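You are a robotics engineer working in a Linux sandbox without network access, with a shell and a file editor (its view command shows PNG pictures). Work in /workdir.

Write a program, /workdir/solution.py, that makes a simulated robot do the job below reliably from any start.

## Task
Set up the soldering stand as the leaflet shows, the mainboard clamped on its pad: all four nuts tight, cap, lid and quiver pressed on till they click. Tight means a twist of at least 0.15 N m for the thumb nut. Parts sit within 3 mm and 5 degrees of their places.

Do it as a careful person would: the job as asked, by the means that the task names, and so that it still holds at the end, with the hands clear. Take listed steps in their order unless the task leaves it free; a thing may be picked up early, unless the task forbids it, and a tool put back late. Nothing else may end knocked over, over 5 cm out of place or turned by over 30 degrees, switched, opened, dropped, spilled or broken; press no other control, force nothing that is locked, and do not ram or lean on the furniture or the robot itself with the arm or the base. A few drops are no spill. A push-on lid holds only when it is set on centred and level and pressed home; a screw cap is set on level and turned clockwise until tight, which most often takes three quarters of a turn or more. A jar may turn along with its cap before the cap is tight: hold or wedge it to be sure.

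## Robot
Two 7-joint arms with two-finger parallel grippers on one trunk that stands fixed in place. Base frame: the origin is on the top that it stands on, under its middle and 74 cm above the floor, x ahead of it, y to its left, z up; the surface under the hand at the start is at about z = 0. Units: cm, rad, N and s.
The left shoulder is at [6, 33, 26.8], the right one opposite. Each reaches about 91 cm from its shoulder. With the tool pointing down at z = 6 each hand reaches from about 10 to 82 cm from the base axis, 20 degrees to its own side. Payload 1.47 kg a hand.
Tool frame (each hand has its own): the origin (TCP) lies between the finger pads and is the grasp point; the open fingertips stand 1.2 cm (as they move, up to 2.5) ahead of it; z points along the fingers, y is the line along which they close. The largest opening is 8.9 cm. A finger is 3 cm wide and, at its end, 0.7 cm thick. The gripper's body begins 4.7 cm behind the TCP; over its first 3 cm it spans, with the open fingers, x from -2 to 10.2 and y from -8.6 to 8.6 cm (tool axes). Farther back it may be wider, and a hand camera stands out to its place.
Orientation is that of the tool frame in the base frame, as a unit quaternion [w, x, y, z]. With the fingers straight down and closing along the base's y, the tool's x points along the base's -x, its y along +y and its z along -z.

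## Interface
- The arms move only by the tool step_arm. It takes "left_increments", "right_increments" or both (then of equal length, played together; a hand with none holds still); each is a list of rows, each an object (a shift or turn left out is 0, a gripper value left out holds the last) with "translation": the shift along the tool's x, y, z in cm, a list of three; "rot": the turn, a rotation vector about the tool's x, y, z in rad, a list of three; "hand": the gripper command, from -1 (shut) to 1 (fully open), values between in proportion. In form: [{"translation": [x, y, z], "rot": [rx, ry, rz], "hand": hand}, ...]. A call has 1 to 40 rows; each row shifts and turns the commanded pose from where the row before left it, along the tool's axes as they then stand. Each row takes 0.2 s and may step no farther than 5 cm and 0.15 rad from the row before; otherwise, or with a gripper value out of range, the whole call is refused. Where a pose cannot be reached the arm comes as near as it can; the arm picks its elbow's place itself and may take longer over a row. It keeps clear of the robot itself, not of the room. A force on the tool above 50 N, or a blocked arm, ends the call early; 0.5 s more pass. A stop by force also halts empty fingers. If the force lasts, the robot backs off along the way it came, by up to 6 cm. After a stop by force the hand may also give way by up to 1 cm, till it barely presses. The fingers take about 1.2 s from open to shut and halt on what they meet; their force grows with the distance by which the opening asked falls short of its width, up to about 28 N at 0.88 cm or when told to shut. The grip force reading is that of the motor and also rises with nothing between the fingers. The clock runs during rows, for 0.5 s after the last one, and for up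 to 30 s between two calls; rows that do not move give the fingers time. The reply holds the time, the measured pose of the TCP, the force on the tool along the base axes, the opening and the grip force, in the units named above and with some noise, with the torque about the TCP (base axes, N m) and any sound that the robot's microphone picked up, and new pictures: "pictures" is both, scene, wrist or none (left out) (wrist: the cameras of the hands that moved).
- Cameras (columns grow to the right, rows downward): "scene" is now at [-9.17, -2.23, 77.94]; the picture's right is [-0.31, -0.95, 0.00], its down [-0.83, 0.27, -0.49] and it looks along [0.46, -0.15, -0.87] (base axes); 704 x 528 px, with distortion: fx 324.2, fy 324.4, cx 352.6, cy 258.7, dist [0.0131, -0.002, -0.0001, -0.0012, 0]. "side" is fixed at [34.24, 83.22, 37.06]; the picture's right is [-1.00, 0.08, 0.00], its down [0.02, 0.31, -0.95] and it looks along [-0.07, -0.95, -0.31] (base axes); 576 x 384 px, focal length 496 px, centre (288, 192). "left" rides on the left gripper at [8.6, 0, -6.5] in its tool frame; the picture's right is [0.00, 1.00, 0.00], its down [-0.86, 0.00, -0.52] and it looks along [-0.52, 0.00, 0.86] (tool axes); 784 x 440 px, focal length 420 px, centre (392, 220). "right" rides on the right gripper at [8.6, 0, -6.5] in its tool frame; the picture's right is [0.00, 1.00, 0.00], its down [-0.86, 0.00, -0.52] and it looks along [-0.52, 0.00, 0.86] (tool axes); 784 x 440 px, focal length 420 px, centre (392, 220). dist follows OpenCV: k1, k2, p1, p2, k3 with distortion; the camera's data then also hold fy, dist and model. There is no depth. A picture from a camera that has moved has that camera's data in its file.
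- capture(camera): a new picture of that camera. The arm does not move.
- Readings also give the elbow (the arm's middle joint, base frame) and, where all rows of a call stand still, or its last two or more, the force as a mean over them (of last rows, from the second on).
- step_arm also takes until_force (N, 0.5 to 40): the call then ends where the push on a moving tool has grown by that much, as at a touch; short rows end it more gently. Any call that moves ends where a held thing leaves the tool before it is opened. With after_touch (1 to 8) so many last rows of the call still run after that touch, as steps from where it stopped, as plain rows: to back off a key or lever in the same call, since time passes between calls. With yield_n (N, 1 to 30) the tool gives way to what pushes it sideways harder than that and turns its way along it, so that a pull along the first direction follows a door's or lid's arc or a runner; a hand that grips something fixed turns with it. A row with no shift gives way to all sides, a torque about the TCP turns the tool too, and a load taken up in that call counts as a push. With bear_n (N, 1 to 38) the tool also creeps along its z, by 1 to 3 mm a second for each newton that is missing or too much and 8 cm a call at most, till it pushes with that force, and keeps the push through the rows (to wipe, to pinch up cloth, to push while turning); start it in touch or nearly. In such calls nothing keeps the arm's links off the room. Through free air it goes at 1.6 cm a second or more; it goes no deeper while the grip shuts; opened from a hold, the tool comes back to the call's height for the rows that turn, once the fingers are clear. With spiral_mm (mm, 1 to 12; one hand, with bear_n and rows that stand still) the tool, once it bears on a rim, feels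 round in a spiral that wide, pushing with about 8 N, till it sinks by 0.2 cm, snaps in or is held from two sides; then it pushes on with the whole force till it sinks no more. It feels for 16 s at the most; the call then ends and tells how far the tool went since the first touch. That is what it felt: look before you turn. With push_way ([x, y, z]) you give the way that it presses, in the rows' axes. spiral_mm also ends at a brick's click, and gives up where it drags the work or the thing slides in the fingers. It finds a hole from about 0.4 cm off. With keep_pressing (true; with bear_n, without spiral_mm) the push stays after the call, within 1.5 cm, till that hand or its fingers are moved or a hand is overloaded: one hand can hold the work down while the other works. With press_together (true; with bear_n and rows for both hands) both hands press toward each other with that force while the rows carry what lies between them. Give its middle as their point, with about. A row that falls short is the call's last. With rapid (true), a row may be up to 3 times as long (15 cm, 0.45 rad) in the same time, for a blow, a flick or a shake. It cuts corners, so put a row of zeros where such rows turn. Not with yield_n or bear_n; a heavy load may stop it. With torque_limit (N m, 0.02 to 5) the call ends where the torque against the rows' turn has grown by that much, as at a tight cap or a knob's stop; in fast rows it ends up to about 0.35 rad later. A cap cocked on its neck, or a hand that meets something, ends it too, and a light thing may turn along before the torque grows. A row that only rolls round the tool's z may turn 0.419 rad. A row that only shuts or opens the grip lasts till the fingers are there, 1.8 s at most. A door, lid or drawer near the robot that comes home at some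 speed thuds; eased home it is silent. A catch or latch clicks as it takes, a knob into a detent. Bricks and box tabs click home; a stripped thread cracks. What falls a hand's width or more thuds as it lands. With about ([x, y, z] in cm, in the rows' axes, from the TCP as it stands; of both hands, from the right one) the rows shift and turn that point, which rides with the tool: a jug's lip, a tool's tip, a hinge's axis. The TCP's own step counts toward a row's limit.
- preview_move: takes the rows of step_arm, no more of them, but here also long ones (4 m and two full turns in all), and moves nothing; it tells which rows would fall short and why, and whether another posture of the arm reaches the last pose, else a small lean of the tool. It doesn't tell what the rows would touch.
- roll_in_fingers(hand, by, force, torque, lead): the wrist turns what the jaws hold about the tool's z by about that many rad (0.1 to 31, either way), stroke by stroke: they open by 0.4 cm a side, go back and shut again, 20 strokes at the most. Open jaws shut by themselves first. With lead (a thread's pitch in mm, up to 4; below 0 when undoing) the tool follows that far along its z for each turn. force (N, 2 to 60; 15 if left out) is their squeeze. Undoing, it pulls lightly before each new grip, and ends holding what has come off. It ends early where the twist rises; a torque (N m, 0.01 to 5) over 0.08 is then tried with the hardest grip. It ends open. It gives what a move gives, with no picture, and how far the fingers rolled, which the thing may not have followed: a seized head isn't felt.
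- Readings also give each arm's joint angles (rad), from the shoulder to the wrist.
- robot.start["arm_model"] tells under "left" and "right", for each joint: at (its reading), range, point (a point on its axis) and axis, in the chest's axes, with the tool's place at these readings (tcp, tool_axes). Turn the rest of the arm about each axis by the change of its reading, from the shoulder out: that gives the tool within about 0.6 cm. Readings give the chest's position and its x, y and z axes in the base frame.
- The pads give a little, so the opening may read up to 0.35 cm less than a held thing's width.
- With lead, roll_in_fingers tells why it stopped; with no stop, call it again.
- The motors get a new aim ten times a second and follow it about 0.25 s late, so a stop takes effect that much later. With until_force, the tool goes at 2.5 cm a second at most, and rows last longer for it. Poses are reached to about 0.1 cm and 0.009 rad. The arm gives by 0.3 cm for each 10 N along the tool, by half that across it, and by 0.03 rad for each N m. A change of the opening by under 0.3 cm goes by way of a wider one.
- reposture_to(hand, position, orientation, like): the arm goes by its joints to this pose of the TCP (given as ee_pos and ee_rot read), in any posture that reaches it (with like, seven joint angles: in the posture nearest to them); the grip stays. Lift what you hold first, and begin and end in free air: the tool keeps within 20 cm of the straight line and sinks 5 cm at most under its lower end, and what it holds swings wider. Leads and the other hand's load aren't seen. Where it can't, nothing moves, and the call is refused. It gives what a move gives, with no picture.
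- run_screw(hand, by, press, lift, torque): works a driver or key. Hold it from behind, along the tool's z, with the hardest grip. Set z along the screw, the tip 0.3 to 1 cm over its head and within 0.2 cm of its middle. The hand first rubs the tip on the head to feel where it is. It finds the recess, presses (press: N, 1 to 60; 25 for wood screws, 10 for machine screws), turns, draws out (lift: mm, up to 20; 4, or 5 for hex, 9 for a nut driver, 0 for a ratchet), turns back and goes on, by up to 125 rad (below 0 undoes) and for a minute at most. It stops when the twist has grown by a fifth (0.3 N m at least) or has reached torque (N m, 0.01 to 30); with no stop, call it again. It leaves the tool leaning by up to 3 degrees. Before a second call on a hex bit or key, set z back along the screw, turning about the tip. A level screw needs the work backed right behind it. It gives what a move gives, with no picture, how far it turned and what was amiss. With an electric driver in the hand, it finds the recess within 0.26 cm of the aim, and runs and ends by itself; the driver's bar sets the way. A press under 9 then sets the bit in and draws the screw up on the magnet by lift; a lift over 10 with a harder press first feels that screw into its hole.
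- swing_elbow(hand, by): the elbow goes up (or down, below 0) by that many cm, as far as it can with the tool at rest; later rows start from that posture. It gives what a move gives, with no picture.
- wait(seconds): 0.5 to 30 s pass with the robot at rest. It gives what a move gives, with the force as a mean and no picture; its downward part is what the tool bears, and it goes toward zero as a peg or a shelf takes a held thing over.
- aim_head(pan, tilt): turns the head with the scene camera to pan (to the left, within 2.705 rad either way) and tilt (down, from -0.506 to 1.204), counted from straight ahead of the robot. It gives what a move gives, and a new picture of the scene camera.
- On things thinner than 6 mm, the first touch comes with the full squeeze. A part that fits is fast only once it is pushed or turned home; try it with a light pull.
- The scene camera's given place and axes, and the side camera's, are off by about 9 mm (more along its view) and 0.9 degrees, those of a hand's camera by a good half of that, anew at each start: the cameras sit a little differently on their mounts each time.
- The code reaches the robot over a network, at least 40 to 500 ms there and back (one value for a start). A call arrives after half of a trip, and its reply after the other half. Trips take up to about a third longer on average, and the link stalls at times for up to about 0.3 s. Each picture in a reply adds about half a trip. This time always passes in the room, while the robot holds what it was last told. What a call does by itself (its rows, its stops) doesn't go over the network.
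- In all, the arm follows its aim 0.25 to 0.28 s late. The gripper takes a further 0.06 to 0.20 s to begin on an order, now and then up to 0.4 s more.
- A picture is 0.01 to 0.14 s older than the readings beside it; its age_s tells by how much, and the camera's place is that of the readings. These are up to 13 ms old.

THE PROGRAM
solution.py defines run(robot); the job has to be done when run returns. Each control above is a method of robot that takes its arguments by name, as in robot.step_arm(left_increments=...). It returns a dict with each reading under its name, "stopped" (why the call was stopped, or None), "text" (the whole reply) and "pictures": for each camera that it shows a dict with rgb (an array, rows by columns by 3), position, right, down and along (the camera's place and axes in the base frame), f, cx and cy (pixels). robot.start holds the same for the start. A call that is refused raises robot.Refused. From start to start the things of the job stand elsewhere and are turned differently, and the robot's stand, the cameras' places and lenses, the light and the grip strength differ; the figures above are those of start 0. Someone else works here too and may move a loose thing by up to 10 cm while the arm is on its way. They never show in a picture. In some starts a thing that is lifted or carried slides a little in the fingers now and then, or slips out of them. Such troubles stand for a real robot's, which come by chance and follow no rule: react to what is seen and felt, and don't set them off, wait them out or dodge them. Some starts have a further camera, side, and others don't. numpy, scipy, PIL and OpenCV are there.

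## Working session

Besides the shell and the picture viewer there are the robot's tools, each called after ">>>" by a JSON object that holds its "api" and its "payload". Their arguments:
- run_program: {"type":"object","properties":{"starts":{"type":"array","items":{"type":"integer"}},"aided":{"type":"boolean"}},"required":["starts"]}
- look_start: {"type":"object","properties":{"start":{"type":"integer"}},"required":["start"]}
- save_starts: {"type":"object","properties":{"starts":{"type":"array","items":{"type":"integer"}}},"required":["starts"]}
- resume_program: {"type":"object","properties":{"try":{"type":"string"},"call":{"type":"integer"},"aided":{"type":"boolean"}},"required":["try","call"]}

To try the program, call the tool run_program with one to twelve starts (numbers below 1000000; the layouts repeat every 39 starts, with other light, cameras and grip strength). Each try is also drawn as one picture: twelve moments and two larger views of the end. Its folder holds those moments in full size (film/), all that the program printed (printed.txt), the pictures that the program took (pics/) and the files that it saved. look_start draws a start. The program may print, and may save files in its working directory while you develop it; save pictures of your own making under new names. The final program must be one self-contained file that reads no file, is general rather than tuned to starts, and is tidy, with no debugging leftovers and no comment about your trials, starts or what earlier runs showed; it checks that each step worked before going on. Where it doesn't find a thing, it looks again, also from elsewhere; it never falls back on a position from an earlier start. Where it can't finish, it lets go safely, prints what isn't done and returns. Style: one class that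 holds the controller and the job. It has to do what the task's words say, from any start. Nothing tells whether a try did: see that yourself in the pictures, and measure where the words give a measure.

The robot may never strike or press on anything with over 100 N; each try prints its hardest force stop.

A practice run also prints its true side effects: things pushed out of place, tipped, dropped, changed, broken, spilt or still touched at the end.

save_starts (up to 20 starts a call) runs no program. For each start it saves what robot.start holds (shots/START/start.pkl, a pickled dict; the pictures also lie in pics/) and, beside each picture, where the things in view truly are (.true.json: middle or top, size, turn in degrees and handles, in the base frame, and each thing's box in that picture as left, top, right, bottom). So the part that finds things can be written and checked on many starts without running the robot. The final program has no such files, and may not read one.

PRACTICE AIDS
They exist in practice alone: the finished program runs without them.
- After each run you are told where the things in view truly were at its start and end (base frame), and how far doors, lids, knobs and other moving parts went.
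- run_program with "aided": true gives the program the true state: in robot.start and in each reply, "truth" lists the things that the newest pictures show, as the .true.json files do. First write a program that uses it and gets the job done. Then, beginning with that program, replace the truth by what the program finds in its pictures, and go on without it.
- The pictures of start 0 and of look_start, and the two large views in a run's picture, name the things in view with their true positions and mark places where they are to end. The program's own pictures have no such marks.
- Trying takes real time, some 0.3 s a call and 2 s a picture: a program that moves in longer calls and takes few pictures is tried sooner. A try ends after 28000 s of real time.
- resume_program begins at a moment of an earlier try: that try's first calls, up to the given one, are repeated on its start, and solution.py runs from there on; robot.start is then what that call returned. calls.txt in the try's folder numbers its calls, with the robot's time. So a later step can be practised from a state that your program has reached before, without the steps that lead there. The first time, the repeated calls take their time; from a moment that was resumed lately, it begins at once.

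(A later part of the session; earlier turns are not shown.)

```bash
cd /workdir; cat src/60_handle.py
```

```text
    # ------------------------------------------------------- taking and putting

    def follow(self, thing, view):
        """Refit a resting thing's place and turn on one picture; tells whether it shows there."""
        kind = thing.kind
        weights = np.array([0, 0, 1e3 if kind is BASE else 1e5, 1e7, 1e7, 0])
        nudges = (0.45 if kind is BASE else 0.3) * np.array([(1, 0, 0, 0), (-1, 0, 0, 0), (0, 1, 0, 0), (0, -1, 0, 0)])
        pose, met = self.refit(kind, view, self.others(thing), (thing.pose, np.eye(4), weights), nudges)
        self.note("follow", kind.name, (pose - thing.pose)[:3, 3].round(2), round(yaw_of(pose @ inverse(thing.pose)), 3), round(met, 2))
        if met < (0.45 if kind is BASE else 0.42):
            return False
        self.relocate(thing, pose)
        return True

    def follow_hold(self, thing, plan, view, fresh=False):
        """Refit how a part sits between the fingers.

        Freshly gripped it is still at the height where it lay; later on it may have slid, mostly along the fingers.
        """
        kind, expected = thing.kind, view.tool @ inverse(plan.hold)

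        def search(weights, nudges, enough):
            return self.refit(kind, view, NOTHING, (expected, view.tool, np.array(weights)), nudges, enough)

        if fresh:
            nudges = [(0, y, 0, turn) for y in (0, 0.2, -0.2) for turn in (0, 0.06, -0.06) if kind.fold]
            pose, met = search([1e2, 2e3, 1e5, 1e5, 2e4, 1e3], nudges + [(0.3, 0, 0, 0), (-0.3, 0, 0, 0)], 0.68)
            plan.met = met
        else:
            pose, met = search([1e4, 2e3, 1e2, 1e5, 1e4, 1e3], [(0, 0, z, 0) for z in (0.3, 0.6, 0.9)], plan.met - 0.08)
            if met < plan.met - 0.12:
                wide = search([30, 2e3, 30, 1e5, 3e2, 1e3], list(product((0, 0.4, -0.4), [0], (0, 0.4, 0.8), [0])), plan.met)
                pose, met = wide if wide[1] > met + 0.1 else (pose, met)
        self.note("hold", kind.name, carry(inverse(view.tool) @ pose, kind.middle).round(2), 'change', (carry(inverse(view.tool) @ pose, kind.middle) - carry(inverse(plan.hold), kind.middle)).round(2), turn_of(inverse(view.tool) @ pose @ inverse(expected) @ view.tool).round(3), round(met, 2))
        if met > 0.35:
            plan.hold = inverse(pose) @ view.tool
        thing.pose = view.tool @ inverse(plan.hold)
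        self.load[plan.arm] = carry(inverse(plan.hold), kind.hull[::3])
        return met > 0.35

    def lower(self, arm, pose, force=3.0, stride=0.12):
        """Go gently to a pose, or till something is touched; gives what is left of the way."""
        self.move(arm, pose, stride, until_force=force)
        return pose[:3, 3] - self.pose(arm)[:3, 3]

    def push(self, arm, shift, force, stride=0.12):
        """Go gently by a shift from where the tool is, or till the hand meets a force."""
        self.aim = {}
        self.lower(arm, shifted(self.pose(arm), shift), force, stride)

    def unload(self, arm):
        self.load[arm], self.held = np.zeros((0, 3)), None

    def let_go(self, arm, width, way=UP):
        self.grip(arm, width)
        self.unload(arm)
        self.move(arm, shifted(self.pose(arm), way * HOVER), 1.0, pictures="wrist")

    def seize(self, thing, plan):
        """Grip a part as planned; tells whether it is between the fingers."""
        arm, thing.pose = plan.arm, plan.start
        pick = thing.pose @ plan.hold
        plan.way = unit(UP - pick[:3, 1] * pick[2, 1])
        if not self.travel(arm, shifted(pick, plan.way * HOVER), pick):
            return False
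        self.grip(arm, plan.opening, pictures="wrist")
        if not self.follow(thing, self.look(arm)):
            return False
        if not self.close_on(thing, plan):
            self.shunned.append((arm, pick))
            self.let_go(arm, plan.opening, plan.way)
            return False
        view = self.look(arm)
        hand = inverse(view.tool) @ thing.pose
        gripped = UP * carry(plan.hold, UP * fingertip(plan.width))[2]
        plan.hold = inverse(shifted(hand, (0, -carry(hand, gripped)[1], 0)))
        self.follow_hold(thing, plan, view, fresh=True)
        self.held, self.grasp, plan.pick = thing, plan, self.pose(arm)
        return True

    def lift(self, plan):
        """Lift a gripped part, or let it be if it resists; tells whether it came."""
        arm = plan.arm
        self.lower(arm, shifted(plan.pick, plan.way * HOVER), 9.0, 0.45)
        if self.now["stopped"] and self.held and (self.pose(arm) - plan.pick)[2, 3] < HOVER - 1:
            self.lower(arm, plan.pick)
            self.let_go(arm, plan.opening, plan.way)
        return bool(self.held)

    def close_on(self, thing, plan):
        """Lower the open fingers round a part and shut them; tells whether it is between them."""
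        arm, way, pick = plan.arm, plan.way, thing.pose @ plan.hold
        self.lower(arm, shifted(pick, way * 1.4), 4.0, 0.5)
        if self.now["stopped"]:
            return False
        short = -self.lower(arm, pick) @ way
        if short > 0.06 and not self.now["stopped"]:
            self.push(arm, -way * short, 3.0)
        if (self.pose(arm) - pick)[:3, 3] @ way > 0.35:
            return False
        self.grip(arm, 0.0, pictures="wrist")
        # Fingers that bear on something as they shut have ridden up on the part.
        give = 0.15 if self.now[arm + "_wrist_force"][2] > 3.0 else 0.5
        return plan.width - give < self.width(arm) < plan.width + 0.4

    def set_down(self, thing, plan, put):
        """Carry a held part to a pose of the tool at which it stands on the bench, and leave it there."""
        arm = plan.arm
        if self.travel(arm, shifted(put, UP * 1.5), put) and self.held:
            self.lower(arm, shifted(put, UP * -0.4), 2.0)
            self.leave(thing, plan)

    def leave(self, thing, plan):
        if self.held:
            thing.pose = self.pose(plan.arm) @ inverse(plan.hold)
        self.let_go(plan.arm, plan.width + 0.8)

    def free_hand(self, thing, plan):
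        """Put down a part that is still held: where it came from, on the bare mat, or else right below."""
        if not self.held:
            return
        arm, lowest = plan.arm, carry(plan.pick @ inverse(plan.hold), thing.kind.hull)[:, 2].min()
        lowered = shifted(plan.pick, -np.r_[plan.pick[:2, 3], lowest])
        for put in [plan.pick] + [shifted(turn @ lowered, spot) for spot in self.free_spots(thing, [arm]) for turn in spins(4)]:
            if self.held:
                self.set_down(thing, plan, put)
        if self.held:
            self.push(arm, -UP * self.pose(arm)[2, 3], 3.0, 0.4)
            self.leave(thing, plan)

    # ------------------------------------------------------ seating and fastening

    def line_up(self, thing, plan):
        """Bring a held part over its seat and sight both; tells whether it is ready to go in."""
        arm, seat = plan.arm, plan.seat
        for _ in range(3):
            put = plan.end @ plan.hold
            there = self.travel(arm, shifted(put, self.lead_in(seat)), put, pictures="wrist")
            view = there and self.look(arm)
            if not self.held:
                return False
            if there:
                end = inverse(self.base.pose) @ plan.end
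                if not self.follow_hold(thing, plan, view):
                    return False
                if not self.follow(self.base, view) and not self.base_checked:
                    self.base.seen = False
                    return False
                plan.end = self.base.pose @ end
                if np.isfinite(self.put_costs(thing, seat, (plan.end @ plan.hold)[None], plan.width, -0.15)[0]):
                    return True
            plan.end = self.best_end(thing, seat, arm, plan.width, plan.hold, -0.15)[1]
            if plan.end is None:
                return False
        return False

    def insert(self, plan):
        """Feel a part that is lined up into its seat, as far as it goes freely; tells whether it went in."""
        arm, seat, put, way = plan.arm, plan.seat, plan.end @ plan.hold, plan.end[:3, 2]
        slack = seat.drop + {None: 0.13, "click": 0.35, "screw": seat.entry + 0.2}[seat.fix]

        def short():
            self.note("   short", (self.pose(arm) - put)[:3, 3].round(2), self.now[arm + "_wrist_force"], str(self.now["stopped"])[26:70], self.now.get("heard") or "")
            return (self.pose(arm) - put)[:3, 3] @ way

        self.lower(arm, shifted(put, way * (seat.entry + 0.5)), 4.0, 0.3)
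        if not self.now["stopped"]:
            self.lower(arm, shifted(put, way * -0.3), stride=0.12 if seat.entry < 3 else 0.2)
        left = short()
        for feel in (False, True, False):
            if not self.held or left > seat.entry + 0.4:
                return False
            if feel and (left > slack or seat.fix == "screw"):
                self.play(arm, [{}] * 3, bear_n=8.0, spiral_mm=3.5, push_way=(-way @ self.pose(arm)[:3, :3]).tolist())
                left = short()
            elif left > slack:
                self.push(arm, -way * (left + 0.5), 7.0)
                left = short()
        return bool(self.held) and (seat.entry - 0.45 if seat.fix == "screw" else -0.6) < left <= slack

    def clicked(self):
        return bool(self.sounds) and any(word in self.sounds[-1] for word in ("snap", "click"))

    def press_home(self, plan):
        """Press a held part that is in its seat till it clicks."""
        for force in (12.0, 17.0, 22.0):
            if not self.clicked():
                self.push(plan.arm, -plan.end[:3, 2] * (0.5 + force / 25), force, 0.08)
                self.note("   pressed", force, (self.pose(plan.arm) - plan.end @ plan.hold)[:3, 3].round(2), self.now[plan.arm + "_wrist_force"], str(self.now["stopped"])[26:70], self.sounds)
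        return self.clicked()

    def screw_down(self, thing, plan):
        """Run a held nut down its stud and tighten it; one that jams early is run off again."""
        arm, rolled, stops = plan.arm, 0.0, 0
        while stops < 2 and rolled < 2 * NUT_RUN:
            self.order("roll_in_fingers", hand=arm, by=31.0, force=15.0, torque=NUT_TORQUE, lead=NUT_PITCH)
            stroke = abs(self.now.get("fingers rolled", 0.0))
            tight = "twist" in (self.now["stopped"] or "")
            self.note("   rolled", stroke, (self.pose(arm) - plan.end @ plan.hold)[:3, 3].round(2), self.now["stopped"], self.now.get("heard") or "")
            if not tight and (self.now["stopped"] or stroke < 1.0):
                return False
            rolled, thing.rolled = rolled + stroke, thing.rolled + stroke
            stops = stops + 1 if tight and (stops == 0 or stroke < 1.5) else int(tight)
        if stops and thing.rolled < 0.6 * NUT_RUN:
            for _ in range(int(thing.rolled / 12) + 1):
                self.order("roll_in_fingers", hand=arm, by=-12.0, force=25.0, lead=-NUT_PITCH)
            thing.rolled = 0.0
            return False
        return stops > 0

    def sits(self, thing, seat, view):
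        """Whether a part shows at its seat: in one picture or, failing that, in two more."""
        expected = thing.pose
        for _ in range(2):
            off = inverse(expected) @ thing.pose if self.follow(thing, view) else None
            if off is not None and np.linalg.norm(off[:3, 3]) < 0.2 + thing.kind.play and np.linalg.norm(turn_of(off)) < 0.06:
                return True
            thing.pose = expected
            end = inverse(self.base.pose) @ expected
            if not self.follow(self.base, view):
                break
            thing.pose = expected = self.base.pose @ end
        return self.examine(thing, self.views_on(self.middle(thing), thing))

    def examine(self, thing, views):
        """Whether some views show a part within the job's tolerance of where it is believed to be."""
        kind, end = thing.kind, inverse(self.base.pose) @ thing.pose
        level = self.base.pose, np.eye(4), np.array([0, 0, 0, 1e6, 1e6, 0])
        pose, met = self.fit(BASE, self.base.pose, views, self.others(self.base), (0.5, 0.3, 0.15, 0.1), level)
        if met > 0.5:
            self.relocate(self.base, pose)
        expected = self.base.pose @ end
        loose = expected, np.eye(4), np.array([10, 10, 10, 2e3, 2e3, 10])
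        reaches = (0.4 + kind.play, 0.25 + kind.play / 2, 0.15, 0.1, 0.07)
        thing.pose, met = self.fit(kind, expected, views, self.others(thing), reaches, loose)
        off = np.linalg.norm(carry(thing.pose, kind.middle) - carry(expected, kind.middle))
        turned = np.linalg.norm(turn_of(inverse(expected) @ thing.pose))
        self.note("examine", kind.name, (carry(thing.pose, kind.middle) - carry(expected, kind.middle)).round(2), round(np.degrees(turned), 1), round(met, 2))
        return met > 0.42 and off < 0.3 + kind.play and turned < 0.1 + kind.play / 10

    def bring_in(self, thing, plan):
        """Carry a held part to its seat and put it in; tells whether it went in."""
        for _ in range(3):
            if not self.line_up(thing, plan):
                return False
            if self.insert(plan):
                return True
            if not self.held:
                return False
            self.lower(plan.arm, shifted(plan.end @ plan.hold, self.lead_in(plan.seat)), 9.0, 0.4)
            self.shunned.append((plan.arm, plan.end @ plan.hold))
            other = self.best_end(thing, plan.seat, plan.arm, plan.width, plan.hold, -0.15)[1]
            plan.end = plan.end if other is None else other
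        return False

    def finish(self, thing, plan):
        """Fasten a held part that is in its seat, and let go; tells whether it sits."""
        arm, seat = plan.arm, plan.seat
        thing.fast = self.press_home(plan) if seat.fix == "click" else self.screw_down(thing, plan) if seat.fix else False
        if thing.kind is IRON:
            self.skyline = 19.5
        self.let_go(arm, plan.width + 0.8, -self.pose(arm)[:3, 2] if thing.kind is IRON else UP)
        thing.pose = plan.end
        return self.sits(thing, seat, self.look(arm)) and (thing.fast or not seat.fix)

    def off_seat(self, thing, seat):
        """How far a part's middle is beside and above its seat, and by what angle it is turned from it."""
        offs = inverse(self.seat_pose(seat)) @ thing.pose @ thing.kind.same
        turns = [np.linalg.norm(turn_of(off)) if thing.kind.fold else tilt_of(off) for off in offs]
        shift = carry(offs[np.argmin(turns)], thing.kind.middle) - thing.kind.middle
        return np.linalg.norm(shift[:2]), shift[2], min(turns)

    # ------------------------------------------------------------------ the job

    def prepare(self):
        """Get to know the room, the cameras and where everything lies; tells whether the base was found."""
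        for arm in ARMS:
            self.park(arm)
        self.measure_room()
        for aside in SWEEPS:
            views = self.sweep(aside)
            self.map_mat(views)
            self.things = self.find(BASE, views, NOTHING, 1)
            if self.things:
                self.base = self.things[0]
                self.base.seen = True
                for arm in ARMS:
                    if arm not in self.calibrated:
                        self.calibrate(arm)
            if len(self.calibrated) == 2 or (self.things and self.calibrated and aside == SWEEPS[-1]):
                self.take_stock(views)
                return True
        return False

    def fill(self, seat):
        """Bring a part into a seat, by way of the bare mat if it lies awkwardly; tells whether that worked."""
        self.base_checked = False
        for _ in range(8):
            if not self.base.seen:
                self.base_checked = self.find_base()
            thing = self.seek(seat) if self.base.seen else None
            if thing is None:
                return False
            if self.attempt(thing, seat):
                turn = yaw_of(inverse(self.seat_pose(seat)) @ thing.pose)
                thing.pose, thing.seat = self.seat_pose(seat) @ frame(turn=UP * turn), seat
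                return True
        return False

    def attempt(self, thing, seat):
        """Take the next step with a part that has just been found; tells whether it now sits in its seat."""
        beside, above, turned = self.off_seat(thing, seat)
        play = thing.kind.play
        if np.hypot(beside, above) < 0.27 + play and turned < 0.08 + play / 10 and (thing.fast or not seat.fix):
            return True
        entered = seat.fix and beside < 0.3 and above < seat.entry + 0.1 and turned < 0.12
        thing.misses += 1
        plan = self.plan_direct(thing, seat)
        if not entered and (plan is None or (plan.cost > 4.5 and not thing.shifted)):
            plan, thing.shifted = self.plan_detour(thing, seat) or plan, True
        self.note("plan", seat.kind.name, *(() if plan is None else (plan.arm, 'direct' if plan.seat else 'detour', round(plan.cost, 2), inverse(plan.hold)[:3, 3].round(2), 'lean', round(np.degrees(np.pi - tilt_of(plan.hold))), 'slants', [round(np.degrees(np.pi - tilt_of(p @ plan.hold))) for p in (plan.start, plan.end)], 'to', plan.end[:3, 3].round(1), round(np.degrees(tilt_of(plan.end))), 'entered' * bool(entered))))
        if plan is None:
            self.check_neighbours(thing)
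        if plan is None or not self.seize(thing, plan):
            return False
        self.sounds = []
        if entered:
            plan.end = self.seat_pose(seat) @ frame(turn=UP * yaw_of(inverse(self.seat_pose(seat)) @ thing.pose))
            return self.finish(thing, plan)
        if self.lift(plan):
            if plan.seat is None:
                thing.misses -= 1
                self.set_down(thing, plan, plan.end @ plan.hold)
            elif self.bring_in(thing, plan):
                return self.finish(thing, plan)
        self.free_hand(thing, plan)
        return False

    def inspect(self):
        """Look over the stand; a part that does not show in its seat counts as loose again."""
        views = self.views_on(self.middle(self.base), self.base, 27.0)
        for thing in [thing for thing in self.things if thing.seat and thing.kind not in (PAD, SPACER)]:
            pose = inverse(self.base.pose) @ thing.pose
            if not self.examine(thing, views):
                thing.pose = self.base.pose @ pose
                if not self.examine(thing, self.views_on(self.middle(thing), thing)):
                    thing.seat = None

    def empty_seats(self):
        return [seat for seat in SEATS if not any(thing.seat is seat for thing in self.things)]

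    def work(self):
        """Do the whole job, in the leaflet's order, and tell what is left undone."""
        if self.prepare() and all(self.fill(seat) for seat in SEATS):
            self.inspect()
            all(self.fill(seat) for seat in self.empty_seats())
        for arm in ARMS:
            self.park(arm)
        undone = [seat.kind.name for seat in self.empty_seats()]
        print("Not done: " + ", ".join(undone) if undone else "The stand is set up.")
```

```bash
cd /workdir; cat src/00_head.py; cat src/20_motion.py
```

```text
"""Set up the soldering stand as its leaflet shows.

The head camera measures the room; the hand cameras find the parts by colour
and fit solid models to their edges.  Lengths are cm, angles rad, forces N, and
poses are 4 x 4 matrices in the robot's base frame unless said otherwise.
"""
from collections import namedtuple
from itertools import product
from types import SimpleNamespace

import cv2
import numpy as np
from scipy import ndimage
from scipy.spatial.transform import Rotation

ARMS = ("left", "right")
UP = np.array([0.0, 0.0, 1.0])


def frame(position=(0, 0, 0), turn=(0, 0, 0)):
    """Pose from a position and a rotation vector."""
    pose = np.eye(4)
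    pose[:3, :3] = cv2.Rodrigues(np.array(turn, float))[0]
    pose[:3, 3] = position
    return pose


def inverse(pose):
    out = np.eye(4)
    out[:3, :3] = pose[:3, :3].T
    out[:3, 3] = -pose[:3, :3].T @ pose[:3, 3]
    return out


def carry(pose, points):
    return np.asarray(points, float) @ pose[:3, :3].T + pose[:3, 3]


def shifted(pose, shift):
    return frame(shift) @ pose


def turn_of(pose):
    return Rotation.from_matrix(pose[:3, :3]).as_rotvec()


def unit(vector):
    return vector / (np.linalg.norm(vector, axis=-1, keepdims=True) + 1e-12)


def wrap(angle):
    return (angle + np.pi) % (2 * np.pi) - np.pi


def tilt_of(pose):
    return np.arccos(np.clip(pose[2, 2], -1, 1))


def yaw_of(pose):
    return np.arctan2(pose[1, 0] - pose[0, 1], pose[0, 0] + pose[1, 1])


def laid_flat(pose, height):
    return frame((*pose[:2, 3], height), UP * yaw_of(pose))


def spins(count):
    """So many even turns about z."""
    return np.array([frame(turn=2 * np.pi * k / count * UP) for k in range(count)])


def hand_down(position, yaw, lean=0.0):
    """Tool pose with the fingers down; a positive lean lifts the camera's side."""
    return frame(position, (0, 0, yaw)) @ frame(turn=(0, np.pi + lean, 0))


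def fingertip(width):
    """How far the fingertips stand ahead of the TCP at this opening."""
    return np.sqrt(5.5 ** 2 - (width / 2 - 0.8) ** 2) - 2.98


# ---------------------------------------------------------------- the robot

OPEN = 8.88
CAMERA_LEAN = np.arctan2(0.5167, 0.8562)
CAMERA_MOUNT = (frame((8.62, 0, -6.55), (0, -CAMERA_LEAN, 0))
                @ frame(turn=(0, 0, np.pi / 2)))
REST = (0.0, -0.5, 0.0, 1.65, 0.0, 2.0)
# Families of postures, by the angle of the third joint.  To reach near the shoulder the
# upper arm also leans back by a given angle, and the elbow folds out to the side.
SWIVELS = [(angle, None) for angle in (0.0, 0.5, -0.5, 1.0, -1.0)]
FOLDS = [(-1.3, back) for back in (-1.0, -1.25, -1.5)]

# Balls (x, y, z, radius) that cover the links.  Those of the arm are given by
# link for the upright arm, from the shoulder; those of the hand in tool axes.
LINK_BALLS = {
    2: [(0, 0, 12, 7.5), (0, 0, 21, 7.0)],
    3: [(5.25, 0, 29.3, 9.5)],
    4: [(-1, 0, 37, 7.5), (-2.5, 0, 46, 5.5), (-2.5, 0, 55, 6.0)],
    5: [(-2.5, 0, 63.6, 7.5)],
}
HAND_BALLS = np.array([
    (0, 0, -24.3, 5.5), (0, 0, -17.3, 4.5), (0, 0, -13, 4.3), (0, 0, -8.5, 3.8),
    (0, 6.3, -6, 2.4), (0, -6.3, -6, 2.4),
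    (0, 3.5, -7.5, 2.5), (0, -3.5, -7.5, 2.5), (8.6, 0, -7, 2.5), (5.5, 0, -10, 2.5),
    (0, 4.5, -2.5, 1.8), (0, -4.5, -2.5, 1.8)], float)
# Capsules (from, to, radius): the foot and shoulder of each arm, and the head's column.
COLUMNS = np.array([(6, 33, 0, 6, 33, 20, 5.3), (6, 33, 24, 6, 33, 27, 7.5),
                    (6, -33, 0, 6, -33, 20, 5.3), (6, -33, 24, 6, -33, 27, 7.5),
                    (0, 0, 0, 0, 0, 8, 7.0), (0, 0, 10, -14, 0, 75, 3.5)])
# The robot keeps each arm so much farther from these than the balls need.
SELF_MARGINS = dict(left=(2.6, -1.0, 2.6, 3.0, 0.0, 0.0), right=(2.6, 3.0, 2.6, -1.0, 0.0, 0.0))
# An easel leans back by this much for each cm of its height.
EASEL_SLOPE, EASEL_HEIGHT = 0.46, 32.0

BENCH_WIDTH = 116.0
SWEEPS = (0.0, -11.0, 9.0)
HOVER = 4.5
CARRY_HEIGHTS = (4.4, 5.8, 7.2, 9.0)
LIKELY, SURE = 0.4, 0.56
# A model is compared with a picture on so many cells each way, and slid across it by so many.
CELLS, SLIDE = 20, 9
FLOOR = np.stack(np.meshgrid(np.arange(-8, 100, 0.5), np.arange(-110, 110, 0.5), [0.0], indexing="ij"), -1)[:, :, 0]
class SolderingStand:
    """The controller of both arms and the job they do."""

    def __init__(self, robot):
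        self.robot = robot
        self.now = robot.start
        self.chains = {arm: self.read_chain(arm) for arm in ARMS}
        for arm in ARMS:
            self.chains[arm].parked = self.balls(arm, np.r_[REST, 0])
        self.room = self.mat = self.base = None
        self.trays = self.racks = NOTHING
        self.offset = {arm: np.zeros(3) for arm in ARMS}
        self.mount = {arm: np.eye(4) for arm in ARMS}
        self.standoffs = {arm: [] for arm in ARMS}
        self.calibrated = set()
        self.tint = {}
        self.things = []
        self.load = {arm: np.zeros((0, 3)) for arm in ARMS}
        self.held = self.grasp = None
        self.base_checked = False
        self.fallen = set()
        self.aim = {}
        self.level, self.skyline = 0.0, 8.5
        self.shunned = []
        self.sounds = []

    # ------------------------------------------------------------ kinematics

    def read_chain(self, arm):
        """Joint axes, tool pose and covering balls of the upright arm."""
        model = self.robot.start["arm_model"][arm]
        moved = frame(self.robot.start["chest position"])
        points, axes = [], []
        for point, axis, angle in zip(model["point"], model["axis"], model["at"]):
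            axis = unit(np.array(axis, float))
            points.append(carry(moved, point))
            axes.append(moved[:3, :3] @ axis)
            moved = moved @ frame(point, -angle * axis) @ frame(-np.array(point))
        tool = frame(model["tcp"], Rotation.from_matrix(np.transpose(model["tool_axes"])).as_rotvec())
        tool = moved @ tool
        balls = {link: np.array(rows, float) + [*points[0], 0] for link, rows in LINK_BALLS.items()}
        balls[7] = np.c_[carry(tool, HAND_BALLS[:, :3]), HAND_BALLS[:, 3]]
        limits = np.array(model["range"]) + [0.05, -0.05]
        # The wrist is never to bend back, toward the bench.
        limits[5, 0] = 0.1
        return SimpleNamespace(points=np.array(points), axes=np.array(axes), tool=tool, balls=balls, limits=limits)

    def links(self, arm, joints):
        """How each link has moved from the upright arm."""
        chain = self.chains[arm]
        moved = [np.eye(4)]
        for point, axis, angle in zip(chain.points, chain.axes, joints):
            step = frame(turn=angle * axis)
            step[:3, 3] = point - step[:3, :3] @ point
            moved.append(moved[-1] @ step)
        return np.array(moved)

    def tool_at(self, arm, joints):
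        return self.links(arm, joints)[7] @ self.chains[arm].tool

    def balls(self, arm, joints):
        moved = self.links(arm, joints)
        return np.vstack([np.c_[carry(moved[link], rows[:, :3]), rows[:, 3]]
                          for link, rows in self.chains[arm].balls.items()])

    def seed(self, arm, pose, swivel, back):
        """Rough elbow-up joints for a pose."""
        chain = self.chains[arm]
        wrist = carry(pose, (0, 0, -24.7)) - chain.points[0]
        stretch = np.clip(np.hypot(*wrist[:2]) / 60, 0.2, 1.1)
        joints = np.array([np.arctan2(wrist[1], wrist[0]) * chain.axes[0, 2] - swivel, 1.7 * stretch - 1.1,
                           swivel, 3.3 - 1.9 * stretch, 0, 0.9, 0])
        if back:
            joints[[1, 3, 4, 5]] = back, 3.0, swivel, 1.2
        joints[6] = (yaw_of(inverse(self.tool_at(arm, joints)) @ pose)
                     * np.sign(chain.axes[6] @ chain.tool[:3, 2]))
        return joints

    def solve(self, arm, pose, seed, held=None):
        """Joints near the seed that give a tool pose, or None; one of them may be held as it is."""
        chain = self.chains[arm]
        joints = np.array(seed, float)
        free = np.arange(7) != held
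        for _ in range(20):
            moved = self.links(arm, joints)
            tool = moved[7] @ chain.tool
            error = np.r_[pose[:3, 3] - tool[:3, 3], 30 * turn_of(pose @ inverse(tool))]
            if np.abs(error).max() < 0.01:
                joints[::2] = wrap(joints[::2])
                return joints if ((joints > chain.limits[:, 0]) & (joints < chain.limits[:, 1])).all() else None
            axes = np.einsum("nij,nj->ni", moved[:7, :3, :3], chain.axes)
            points = np.einsum("nij,nj->ni", moved[:7, :3, :3], chain.points) + moved[:7, :3, 3]
            rates = np.c_[np.cross(axes, tool[:3, 3] - points), 30 * axes][free].T
            step = np.linalg.solve(rates.T @ rates + 0.5 * np.eye(free.sum()), rates.T @ error)
            joints[free] += step / max(1.0, np.abs(step).max() / 0.5)
        return None

    # -------------------------------------------------------------- clearance

    def room_gap(self, points):
        """Distance of points from the walls and the easels."""
        x, y, z = np.moveaxis(points, -1, 0)
        gap = np.minimum(self.room.back - x, y - self.room.right)
        for front, low, high in self.room.easels:
            ahead = (front + EASEL_SLOPE * z - x) / np.hypot(1, EASEL_SLOPE)
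            outside = np.stack([ahead, np.maximum(low - y, y - high), z - EASEL_HEIGHT])
            gap = np.minimum(gap, np.linalg.norm(np.maximum(outside, 0), axis=0)
                             + np.minimum(outside.max(0), 0))
        return gap

    @staticmethod
    def column_gap(points, margins=0.0):
        off, along = points[..., None, :] - COLUMNS[:, :3], COLUMNS[:, 3:6] - COLUMNS[:, :3]
        share = np.clip((off * along).sum(-1) / (along ** 2).sum(1), 0, 1)
        return (np.linalg.norm(off - share[..., None] * along, axis=-1) - COLUMNS[:, 6] - margins).min(-1)

    def clearance(self, arm, joints, parked=False):
        """Least distance of the arm from the room, the things and the other arm, as it is or parked."""
        balls = self.balls(arm, joints)
        points, radii = balls[:, :3], balls[:, 3]
        other = self.other(arm)
        theirs = self.chains[other].parked if parked else self.balls(other, self.joints(other))
        gaps = [np.linalg.norm(points[:, None] - theirs[:, :3], axis=2) - theirs[:, 3] - radii[:, None],
                self.column_gap(points[2:], SELF_MARGINS[arm]) - radii[2:],
                points[:, 2] - radii + np.where(radii < 5, 1.0, -0.5)]
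        if self.room:
            gaps.append(self.room_gap(points) - radii)
        low = (radii > 4.4) & (points[:, 2] - radii < self.skyline + 2)
        if low.any():
            gaps.append(distance_to(self.obstacles(), points[low]) - radii[low])
        return min(gap.min() for gap in gaps)

    def posture(self, arm, poses):
        """Joints for each of some poses near each other, in the clearest posture; and its clearance."""
        best, gap = None, 0.0
        spans = [np.linalg.norm(carry(pose, (0, 0, -24.7)) - self.chains[arm].points[0]) for pose in poses]
        for swivel, back in SWIVELS * int(max(spans) < 75) + FOLDS * int(min(spans) < 24):
            way = [self.solve(arm, poses[-1], self.seed(arm, poses[-1], swivel, back), 1 if back else 2)]
            while way[0] is not None and len(way) < len(poses):
                way.insert(0, self.solve(arm, poses[-1 - len(way)], way[0]))
            # With the upper arm leaning back, an elbow turned inward would meet the robot's body.
            if (way[0] is not None and np.abs(np.diff(way, axis=0)).max(initial=0) < 2.2
                    and not any(joints[1] < -0.95 and joints[2] > 0.2 for joints in way)):
                least = min(self.clearance(arm, joints, parked=True) for joints in way)
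                least = min(least, 1.0) if back else least
                if least > gap + (0 if best is None else 0.7):
                    best, gap = way, least
                if gap > 1.5:
                    break
        return best, gap

    def underside(self, arm, pose):
        """The height of the lowest point of the fingers and their load."""
        return pose[2, 3] + (self.load[arm] @ pose[2, :3]).min(initial=-2.8)

    def headroom(self, arm, pose):
        """How far the tool and its load are above the height at which they pass over everything."""
        return self.underside(arm, pose) - self.skyline - 2.7

    def way_is_free(self, arm, start, end, floor, need):
        """Whether the joints may go straight from start to end, with no less headroom than floor."""
        shares = np.linspace(0, 1, 4 + int(10 * np.abs(end - start).max()))[1:]
        for share in np.r_[shares[::3], shares[1::3], shares[2::3]]:
            joints = start + share * (end - start)
            tool = self.tool_at(arm, joints)
            lowest = min(self.headroom(arm, tool), self.balls(arm, joints)[:, 2].min() - self.skyline - 5.5)
            if lowest < floor or self.clearance(arm, joints) < need:
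                return False
            load = carry(tool, self.load[arm])
            if len(load) and min(self.room_gap(load).min(), self.column_gap(load).min()) < need:
                return False
        return True

    def route(self, arm, start, end):
        """Postures to pass on a free way from start to end, or None."""
        floor = min(-2.0, *(self.headroom(arm, self.tool_at(arm, q)) - 1.0 for q in (start, end)))
        need = min(1.0, *(self.clearance(arm, q) - 0.3 for q in (start, end)))
        if self.way_is_free(arm, start, end, floor, need):
            return [end]
        dice = np.random.default_rng(0)
        trees = [[[start]], [[end]]]
        for attempt in range(600):
            grown, facing = trees[attempt % 2], trees[1 - attempt % 2]
            detour = dice.normal(size=7) * (0.15 + attempt / 600) * [1, 1, 0.3, 1, 0, 0.3, 1]
            detour[5] -= detour[1] + detour[3]
            aim = np.clip(start + dice.random() * (end - start) + detour, *self.chains[arm].limits.T)
            branch = min(grown, key=lambda way: np.abs(way[-1] - aim).sum())
            if not self.way_is_free(arm, branch[-1], aim, floor, need):
                continue
            grown.append(branch + [aim])
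            for twig in (facing[0], min(facing, key=lambda way: np.abs(way[-1] - aim).sum())):
                if self.way_is_free(arm, aim, twig[-1], floor, need):
                    way = grown[-1] + twig[::-1]
                    return self.shortened(arm, way[::-1] if attempt % 2 else way, floor, need)
        return None

    def shortened(self, arm, way, floor, need):
        kept, at = [], 0
        while at < len(way) - 1:
            at = next(k for k in range(len(way) - 1, at, -1)
                      if k == at + 1 or self.way_is_free(arm, way[at], way[k], floor, need))
            kept.append(way[at])
        return kept

    def level_legs(self, arm, start, end):
        """Postures to pass from start to end, so that the load neither sags nor rises on the way."""
        middle = (start + end) / 2
        sag = np.dot([self.underside(arm, self.tool_at(arm, q)) for q in (start, middle, end)], [0.5, -1, 0.5])
        if -1.5 < sag < 0.7 or np.abs(end - start).max() < 0.2:
            return [end]
        middle = self.solve(arm, shifted(self.tool_at(arm, middle), UP * sag), middle)
        return [end] if middle is None else self.level_legs(arm, start, middle) + self.level_legs(arm, middle, end)

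    def passes_over(self, arm, start, end, solids):
        """Whether the hand and its load clear some solids, and any flat thing, on a straight way by the joints."""
        tools = np.array([self.tool_at(arm, q) for q in np.linspace(start, end, 3 + int(50 * np.abs(end - start).max()))])
        points = np.vstack([hand_points(self.width(arm)), self.load[arm]])
        points = points @ tools[:, :3, :3].transpose(0, 2, 1) + tools[:, None, :3, 3]
        points = points[points[..., 2] < self.skyline + 2]
        return points[:, 2].min(initial=9) > 3.4 and distance_to(solids, points).min(initial=9) > 1.3

    def low_route(self, arm, poses):
        """The lowest free way for a load to above the first of some poses: the poses at its ends, and its legs."""
        quivers = [thing for thing in self.things if thing.kind is QUIVER]
        solids = joined([self.obstacles()] + [solid(*thing.pose[:2, 3], 0, 7.3, 5.0) for thing in quivers
                                              if thing is not self.held and not thing.seat])
        for height in CARRY_HEIGHTS if quivers else ():
            first, last = (shifted(pose, UP * max(0.0, height - self.underside(arm, pose)))
                           for pose in (self.pose(arm), poses[0]))
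            start, (postures, _) = self.solve(arm, first, self.joints(arm)), self.posture(arm, [last, *poses])
            if start is None or postures is None:
                continue
            way = [start, *self.level_legs(arm, start, postures[0])]
            need = min(1.0, *(self.clearance(arm, q) - 0.3 for q in (start, way[-1])))
            if all(self.way_is_free(arm, *leg, -np.inf, need) and self.passes_over(arm, *leg, solids)
                   for leg in zip(way, way[1:])):
                return first, last, way[1:]
        return None

    # ----------------------------------------------------------------- moving

    @staticmethod
    def other(arm):
        return ARMS[1 - ARMS.index(arm)]

    def joints(self, arm):
        return np.array(self.now[arm + "_joint angles"], float)

    def width(self, arm):
        return self.now[arm + "_width"]

    def pose(self, arm):
        """The tool's pose, in the frame in which its camera is placed."""
        w, x, y, z = self.now[arm + "_ee_rot"]
        return frame(self.now[arm + "_ee_pos"] + self.offset[arm],
                     Rotation.from_quat([x, y, z, w]).as_rotvec())

    def order(self, control, **arguments):
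        """Call one of the robot's controls; a refusal counts as a stop."""
        try:
            self.now = getattr(self.robot, control)(**arguments)
        except self.robot.Refused as refusal:
            self.now = dict(self.now, stopped=f"refused: {refusal}", pictures={}, heard=None)
        self.sounds += [self.now["heard"]] if self.now.get("heard") else []
        if "pop" in (self.now.get("heard") or ""):
            self.note_pop()
        if self.now["stopped"] or "bear_n" in arguments or "torque" in arguments:
            self.aim = {}
        if self.held and ("left the tool" in (self.now["stopped"] or "")
                          or self.width(self.grasp.arm) < self.grasp.width - 0.6):
            self.note_fall()
        return self.now

    def note_pop(self):
        """Take it that the clicked part nearest to a hand has come loose."""
        clicked = [thing for thing in self.things if thing.seat and thing.seat.fix == "click"]
        if clicked:
            thing = min(clicked, key=lambda thing: min(
                np.linalg.norm(self.pose(arm)[:2, 3] - thing.pose[:2, 3]) + self.pose(arm)[2, 3] for arm in ARMS))
            thing.seat, thing.fast = None, False

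    def note_fall(self):
        """Take it that the held part now lies below the hand."""
        thing, arm = self.held, self.grasp.arm
        pose = self.pose(arm) @ inverse(self.grasp.hold)
        hull = carry(pose, thing.kind.hull)
        thing.pose = shifted(pose, UP * (self.ground(hull.mean(0), self.obstacles()) - hull[:, 2].min()))
        thing.seen, thing.score, thing.misses = False, LIKELY, max(0, thing.misses - 1)
        self.fallen.add(thing.kind.name)
        self.note("FELL", thing.kind.name, thing.pose[:3, 3].round(1), "from", round(hull[:, 2].min(), 1))
        self.unload(arm)

    def rows(self, start, end, stride=3.0):
        """Rows that lead the tool straight from one pose to another."""
        change = inverse(start) @ end
        turn = turn_of(change)
        count = int(max(np.linalg.norm(change[:3, 3]) / stride, np.linalg.norm(turn) / 0.12)) + 1
        return [{"translation": (change[:3, 3] @ frame(turn=turn * i / count)[:3, :3] / count).tolist(),
                 "rot": (turn / count).tolist()} for i in range(count)]

    def play(self, arm, rows, **options):
        for first in range(0, len(rows), 40):
            self.order("step_arm", **{arm + "_increments": rows[first:first + 40]}, **options)
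            if self.now["stopped"]:
                break
        return self.now

    def move(self, arm, pose, stride=3.0, **options):
        """A short straight move, counted from the pose that the arm was last told where that is known."""
        start = self.aim.get(arm, self.pose(arm))
        self.aim[arm] = pose
        self.play(arm, self.rows(start, pose, stride), **options)
        if np.linalg.norm((self.pose(arm) - pose)[:3, 3]) > 0.6:
            self.aim = {}
        return self.now

    def overhead(self, arm, pose, more=0.0):
        """Where the tool passes over everything: straight above a pose, or slanting off a column near it."""
        lift = max(0.0, more - self.headroom(arm, pose))
        offs = pose[:2, 3] - COLUMNS[:, :2]
        off = offs[np.linalg.norm(offs, axis=1).argmin()]
        way = lift * UP + np.r_[unit(off) * np.clip(21 - np.linalg.norm(off), 0, lift), 0]
        if way[:2].any() and self.hand_gap([shifted(pose, share * way) for share in (0.2, 0.4, 0.6)], OPEN * 0.7,
                                           self.obstacles(near=pose[:3, 3])).min() < 1.5:
            way = lift * UP
        return shifted(pose, way)

    def rise(self, arm, more=0.0):
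        if self.headroom(arm, self.pose(arm)) < more - 1.0:
            self.move(arm, self.overhead(arm, self.pose(arm), more))

    def swing(self, arm, joints):
        """Go straight by the joints to a posture, in legs that are nearly straight for the tool."""
        start = self.joints(arm)
        ends = [self.tool_at(arm, q)[:3, 3] for q in (start, (start + joints) / 2, joints)]
        if np.linalg.norm(ends[1] - (ends[0] + ends[2]) / 2) > 12 or ends[1][2] < min(ends[0][2], ends[2][2]) - 3:
            return self.swing(arm, (start + joints) / 2) and self.swing(arm, joints)
        pose = self.tool_at(arm, joints)
        x, y, z, w = Rotation.from_matrix(pose[:3, :3]).as_quat().tolist()
        self.order("reposture_to", hand=arm, position=pose[:3, 3].tolist(),
                   orientation=[w, x, y, z], like=joints.tolist())
        if self.now["stopped"]:
            return False
        self.aim[arm] = shifted(pose, self.offset[arm])
        return np.abs(self.joints(arm) - joints).max() < 0.5

    def assume(self, arm, joints):
        """Go by a free way to a posture, anew from wherever a leg ends otherwise than planned."""
        for _ in range(2):
            way = self.route(arm, self.joints(arm), joints)
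            if way and all(self.swing(arm, leg) for leg in way):
                return True
            if way is None or self.now["stopped"]:
                break
        return False

    def travel(self, arm, *poses, pictures="none"):
        """Bring the tool to the first pose, in a posture that suits all; tells whether it got there."""
        self.park(self.other(arm))
        held = self.held
        if self.approach(arm, poses, pictures):
            return True
        self.shunned += [(arm, poses[-1])] * (self.held is held)
        return False

    def approach(self, arm, poses, pictures):
        held = self.held
        low = held and self.low_route(arm, poses)
        if low:
            first, high, legs = low
            if first[2, 3] > self.pose(arm)[2, 3] + 0.3:
                self.move(arm, first)
            there = self.held and all(self.swing(arm, leg) for leg in legs)
        if not low or (self.held and not there):
            high = self.overhead(arm, poses[0])
            postures, _ = self.posture(arm, [high, *poses])
            if postures is None:
                return False
            self.rise(arm)
            there = self.held is held and self.assume(arm, postures[0])
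        if there and high[2, 3] > poses[0][2, 3] + 0.05:
            self.move(arm, poses[0], pictures=pictures)
        return bool(there) and not self.now["stopped"] and np.linalg.norm((self.pose(arm) - poses[0])[:3, 3]) < 1.0

    def parked(self, arm):
        return np.abs(self.joints(arm)[:6] - REST).max() < 0.15

    def park(self, arm):
        """Raise the arm over its own base, where it is in nobody's way."""
        if self.parked(arm):
            return True
        rest = np.r_[REST, np.clip(self.joints(arm)[6], -2.9, 2.9)]
        self.rise(arm)
        if self.assume(arm, rest):
            return True
        self.rise(arm, 20.0)
        return self.assume(arm, rest) or self.swing(arm, rest)

    def grip(self, arm, width, **options):
        """Bring the fingers to an opening, or shut them on what is between them."""
        return self.play(arm, [{"hand": float(np.clip(2 * width / OPEN - 1, -1, 1))}], **options)

    # ---------------------------------------------------------------- the room

    def measure_room(self):
        """Find the two walls and the easels from where the green mat ends."""
        self.mat = np.zeros(FLOOR.shape[:2], bool)
        for pan in (0.45, -0.45):
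            self.mat |= self.mat_in(self.order("aim_head", pan=pan, tilt=1.0)["pictures"]["scene"])
        self.room = self.room_from(self.mat)

    @staticmethod
    def mat_in(picture):
        """Which points of the floor grid the head camera shows as mat."""
        axes = np.array([picture["right"], picture["down"], picture["along"]])
        local = (FLOOR.reshape(-1, 3) - picture["position"]) @ axes.T
        lens = np.array([[picture["f"], 0, picture["cx"]],
                         [0, picture.get("fy", picture["f"]), picture["cy"]], [0, 0, 1.0]])
        local[:, 2] = np.maximum(local[:, 2], 0.3 * np.linalg.norm(local, axis=1))
        pixels = cv2.projectPoints(local, np.zeros(3), np.zeros(3), lens,
                                   np.array(picture.get("dist", np.zeros(5)), float))[0]
        pixels = pixels.reshape(*FLOOR.shape[:2], 2).astype(np.float32)
        image = cv2.remap(cv2.GaussianBlur(picture["rgb"].astype(np.float32), (0, 0), 0.9),
                          pixels[..., 0], pixels[..., 1], cv2.INTER_LINEAR)
        logs = np.log(image + 2)
        tint = logs[..., [0, 2]] - logs[..., 1:2]
        near = (FLOOR[..., 0] < 50) & (np.abs(FLOOR[..., 1]) < 50) & (image[..., 1] > 10)
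        green = near & (tint.sum(-1) < np.percentile(tint[near].sum(-1), 40))
        mat = np.linalg.norm(tint - np.median(tint[green], axis=0), axis=-1) < 0.11
        mat &= np.abs(logs[..., 1] - np.median(logs[green, 1])) < 0.55
        return ndimage.binary_opening(mat, np.ones((4, 4)))

    @staticmethod
    def room_from(mat):
        xs, ys = FLOOR[:, 0, 0], FLOOR[0, :, 1]
        labels, _ = ndimage.label(mat)
        sizes = np.bincount(labels.ravel())
        mat = mat & (sizes[labels] > 400)
        back = xs[np.flatnonzero(mat.sum(1) > 20).max()]
        right = ys[np.flatnonzero(mat.sum(0) > 30).min()]
        row = np.searchsorted(xs, back - 14)
        covered, _ = ndimage.label(~mat[row - 2:row + 20].any(0) & (ys > right))
        easels = []
        for (span,) in ndimage.find_objects(covered):
            if span.stop - span.start < 40:
                continue
            fronts = [xs[np.flatnonzero(column).max()] for column in mat[:row, span].T if column.any()]
            if not fronts:
                continue
            front = max(np.percentile(fronts, 60), back - 27)
            edge = np.searchsorted(xs, front + 2.0)
            sides = np.flatnonzero(~mat[edge:edge + 3, span].any(0)) + span.start
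            easels.append((front, ys[sides.min()], ys[sides.max()]))
        return SimpleNamespace(back=back, right=right, easels=easels)
```

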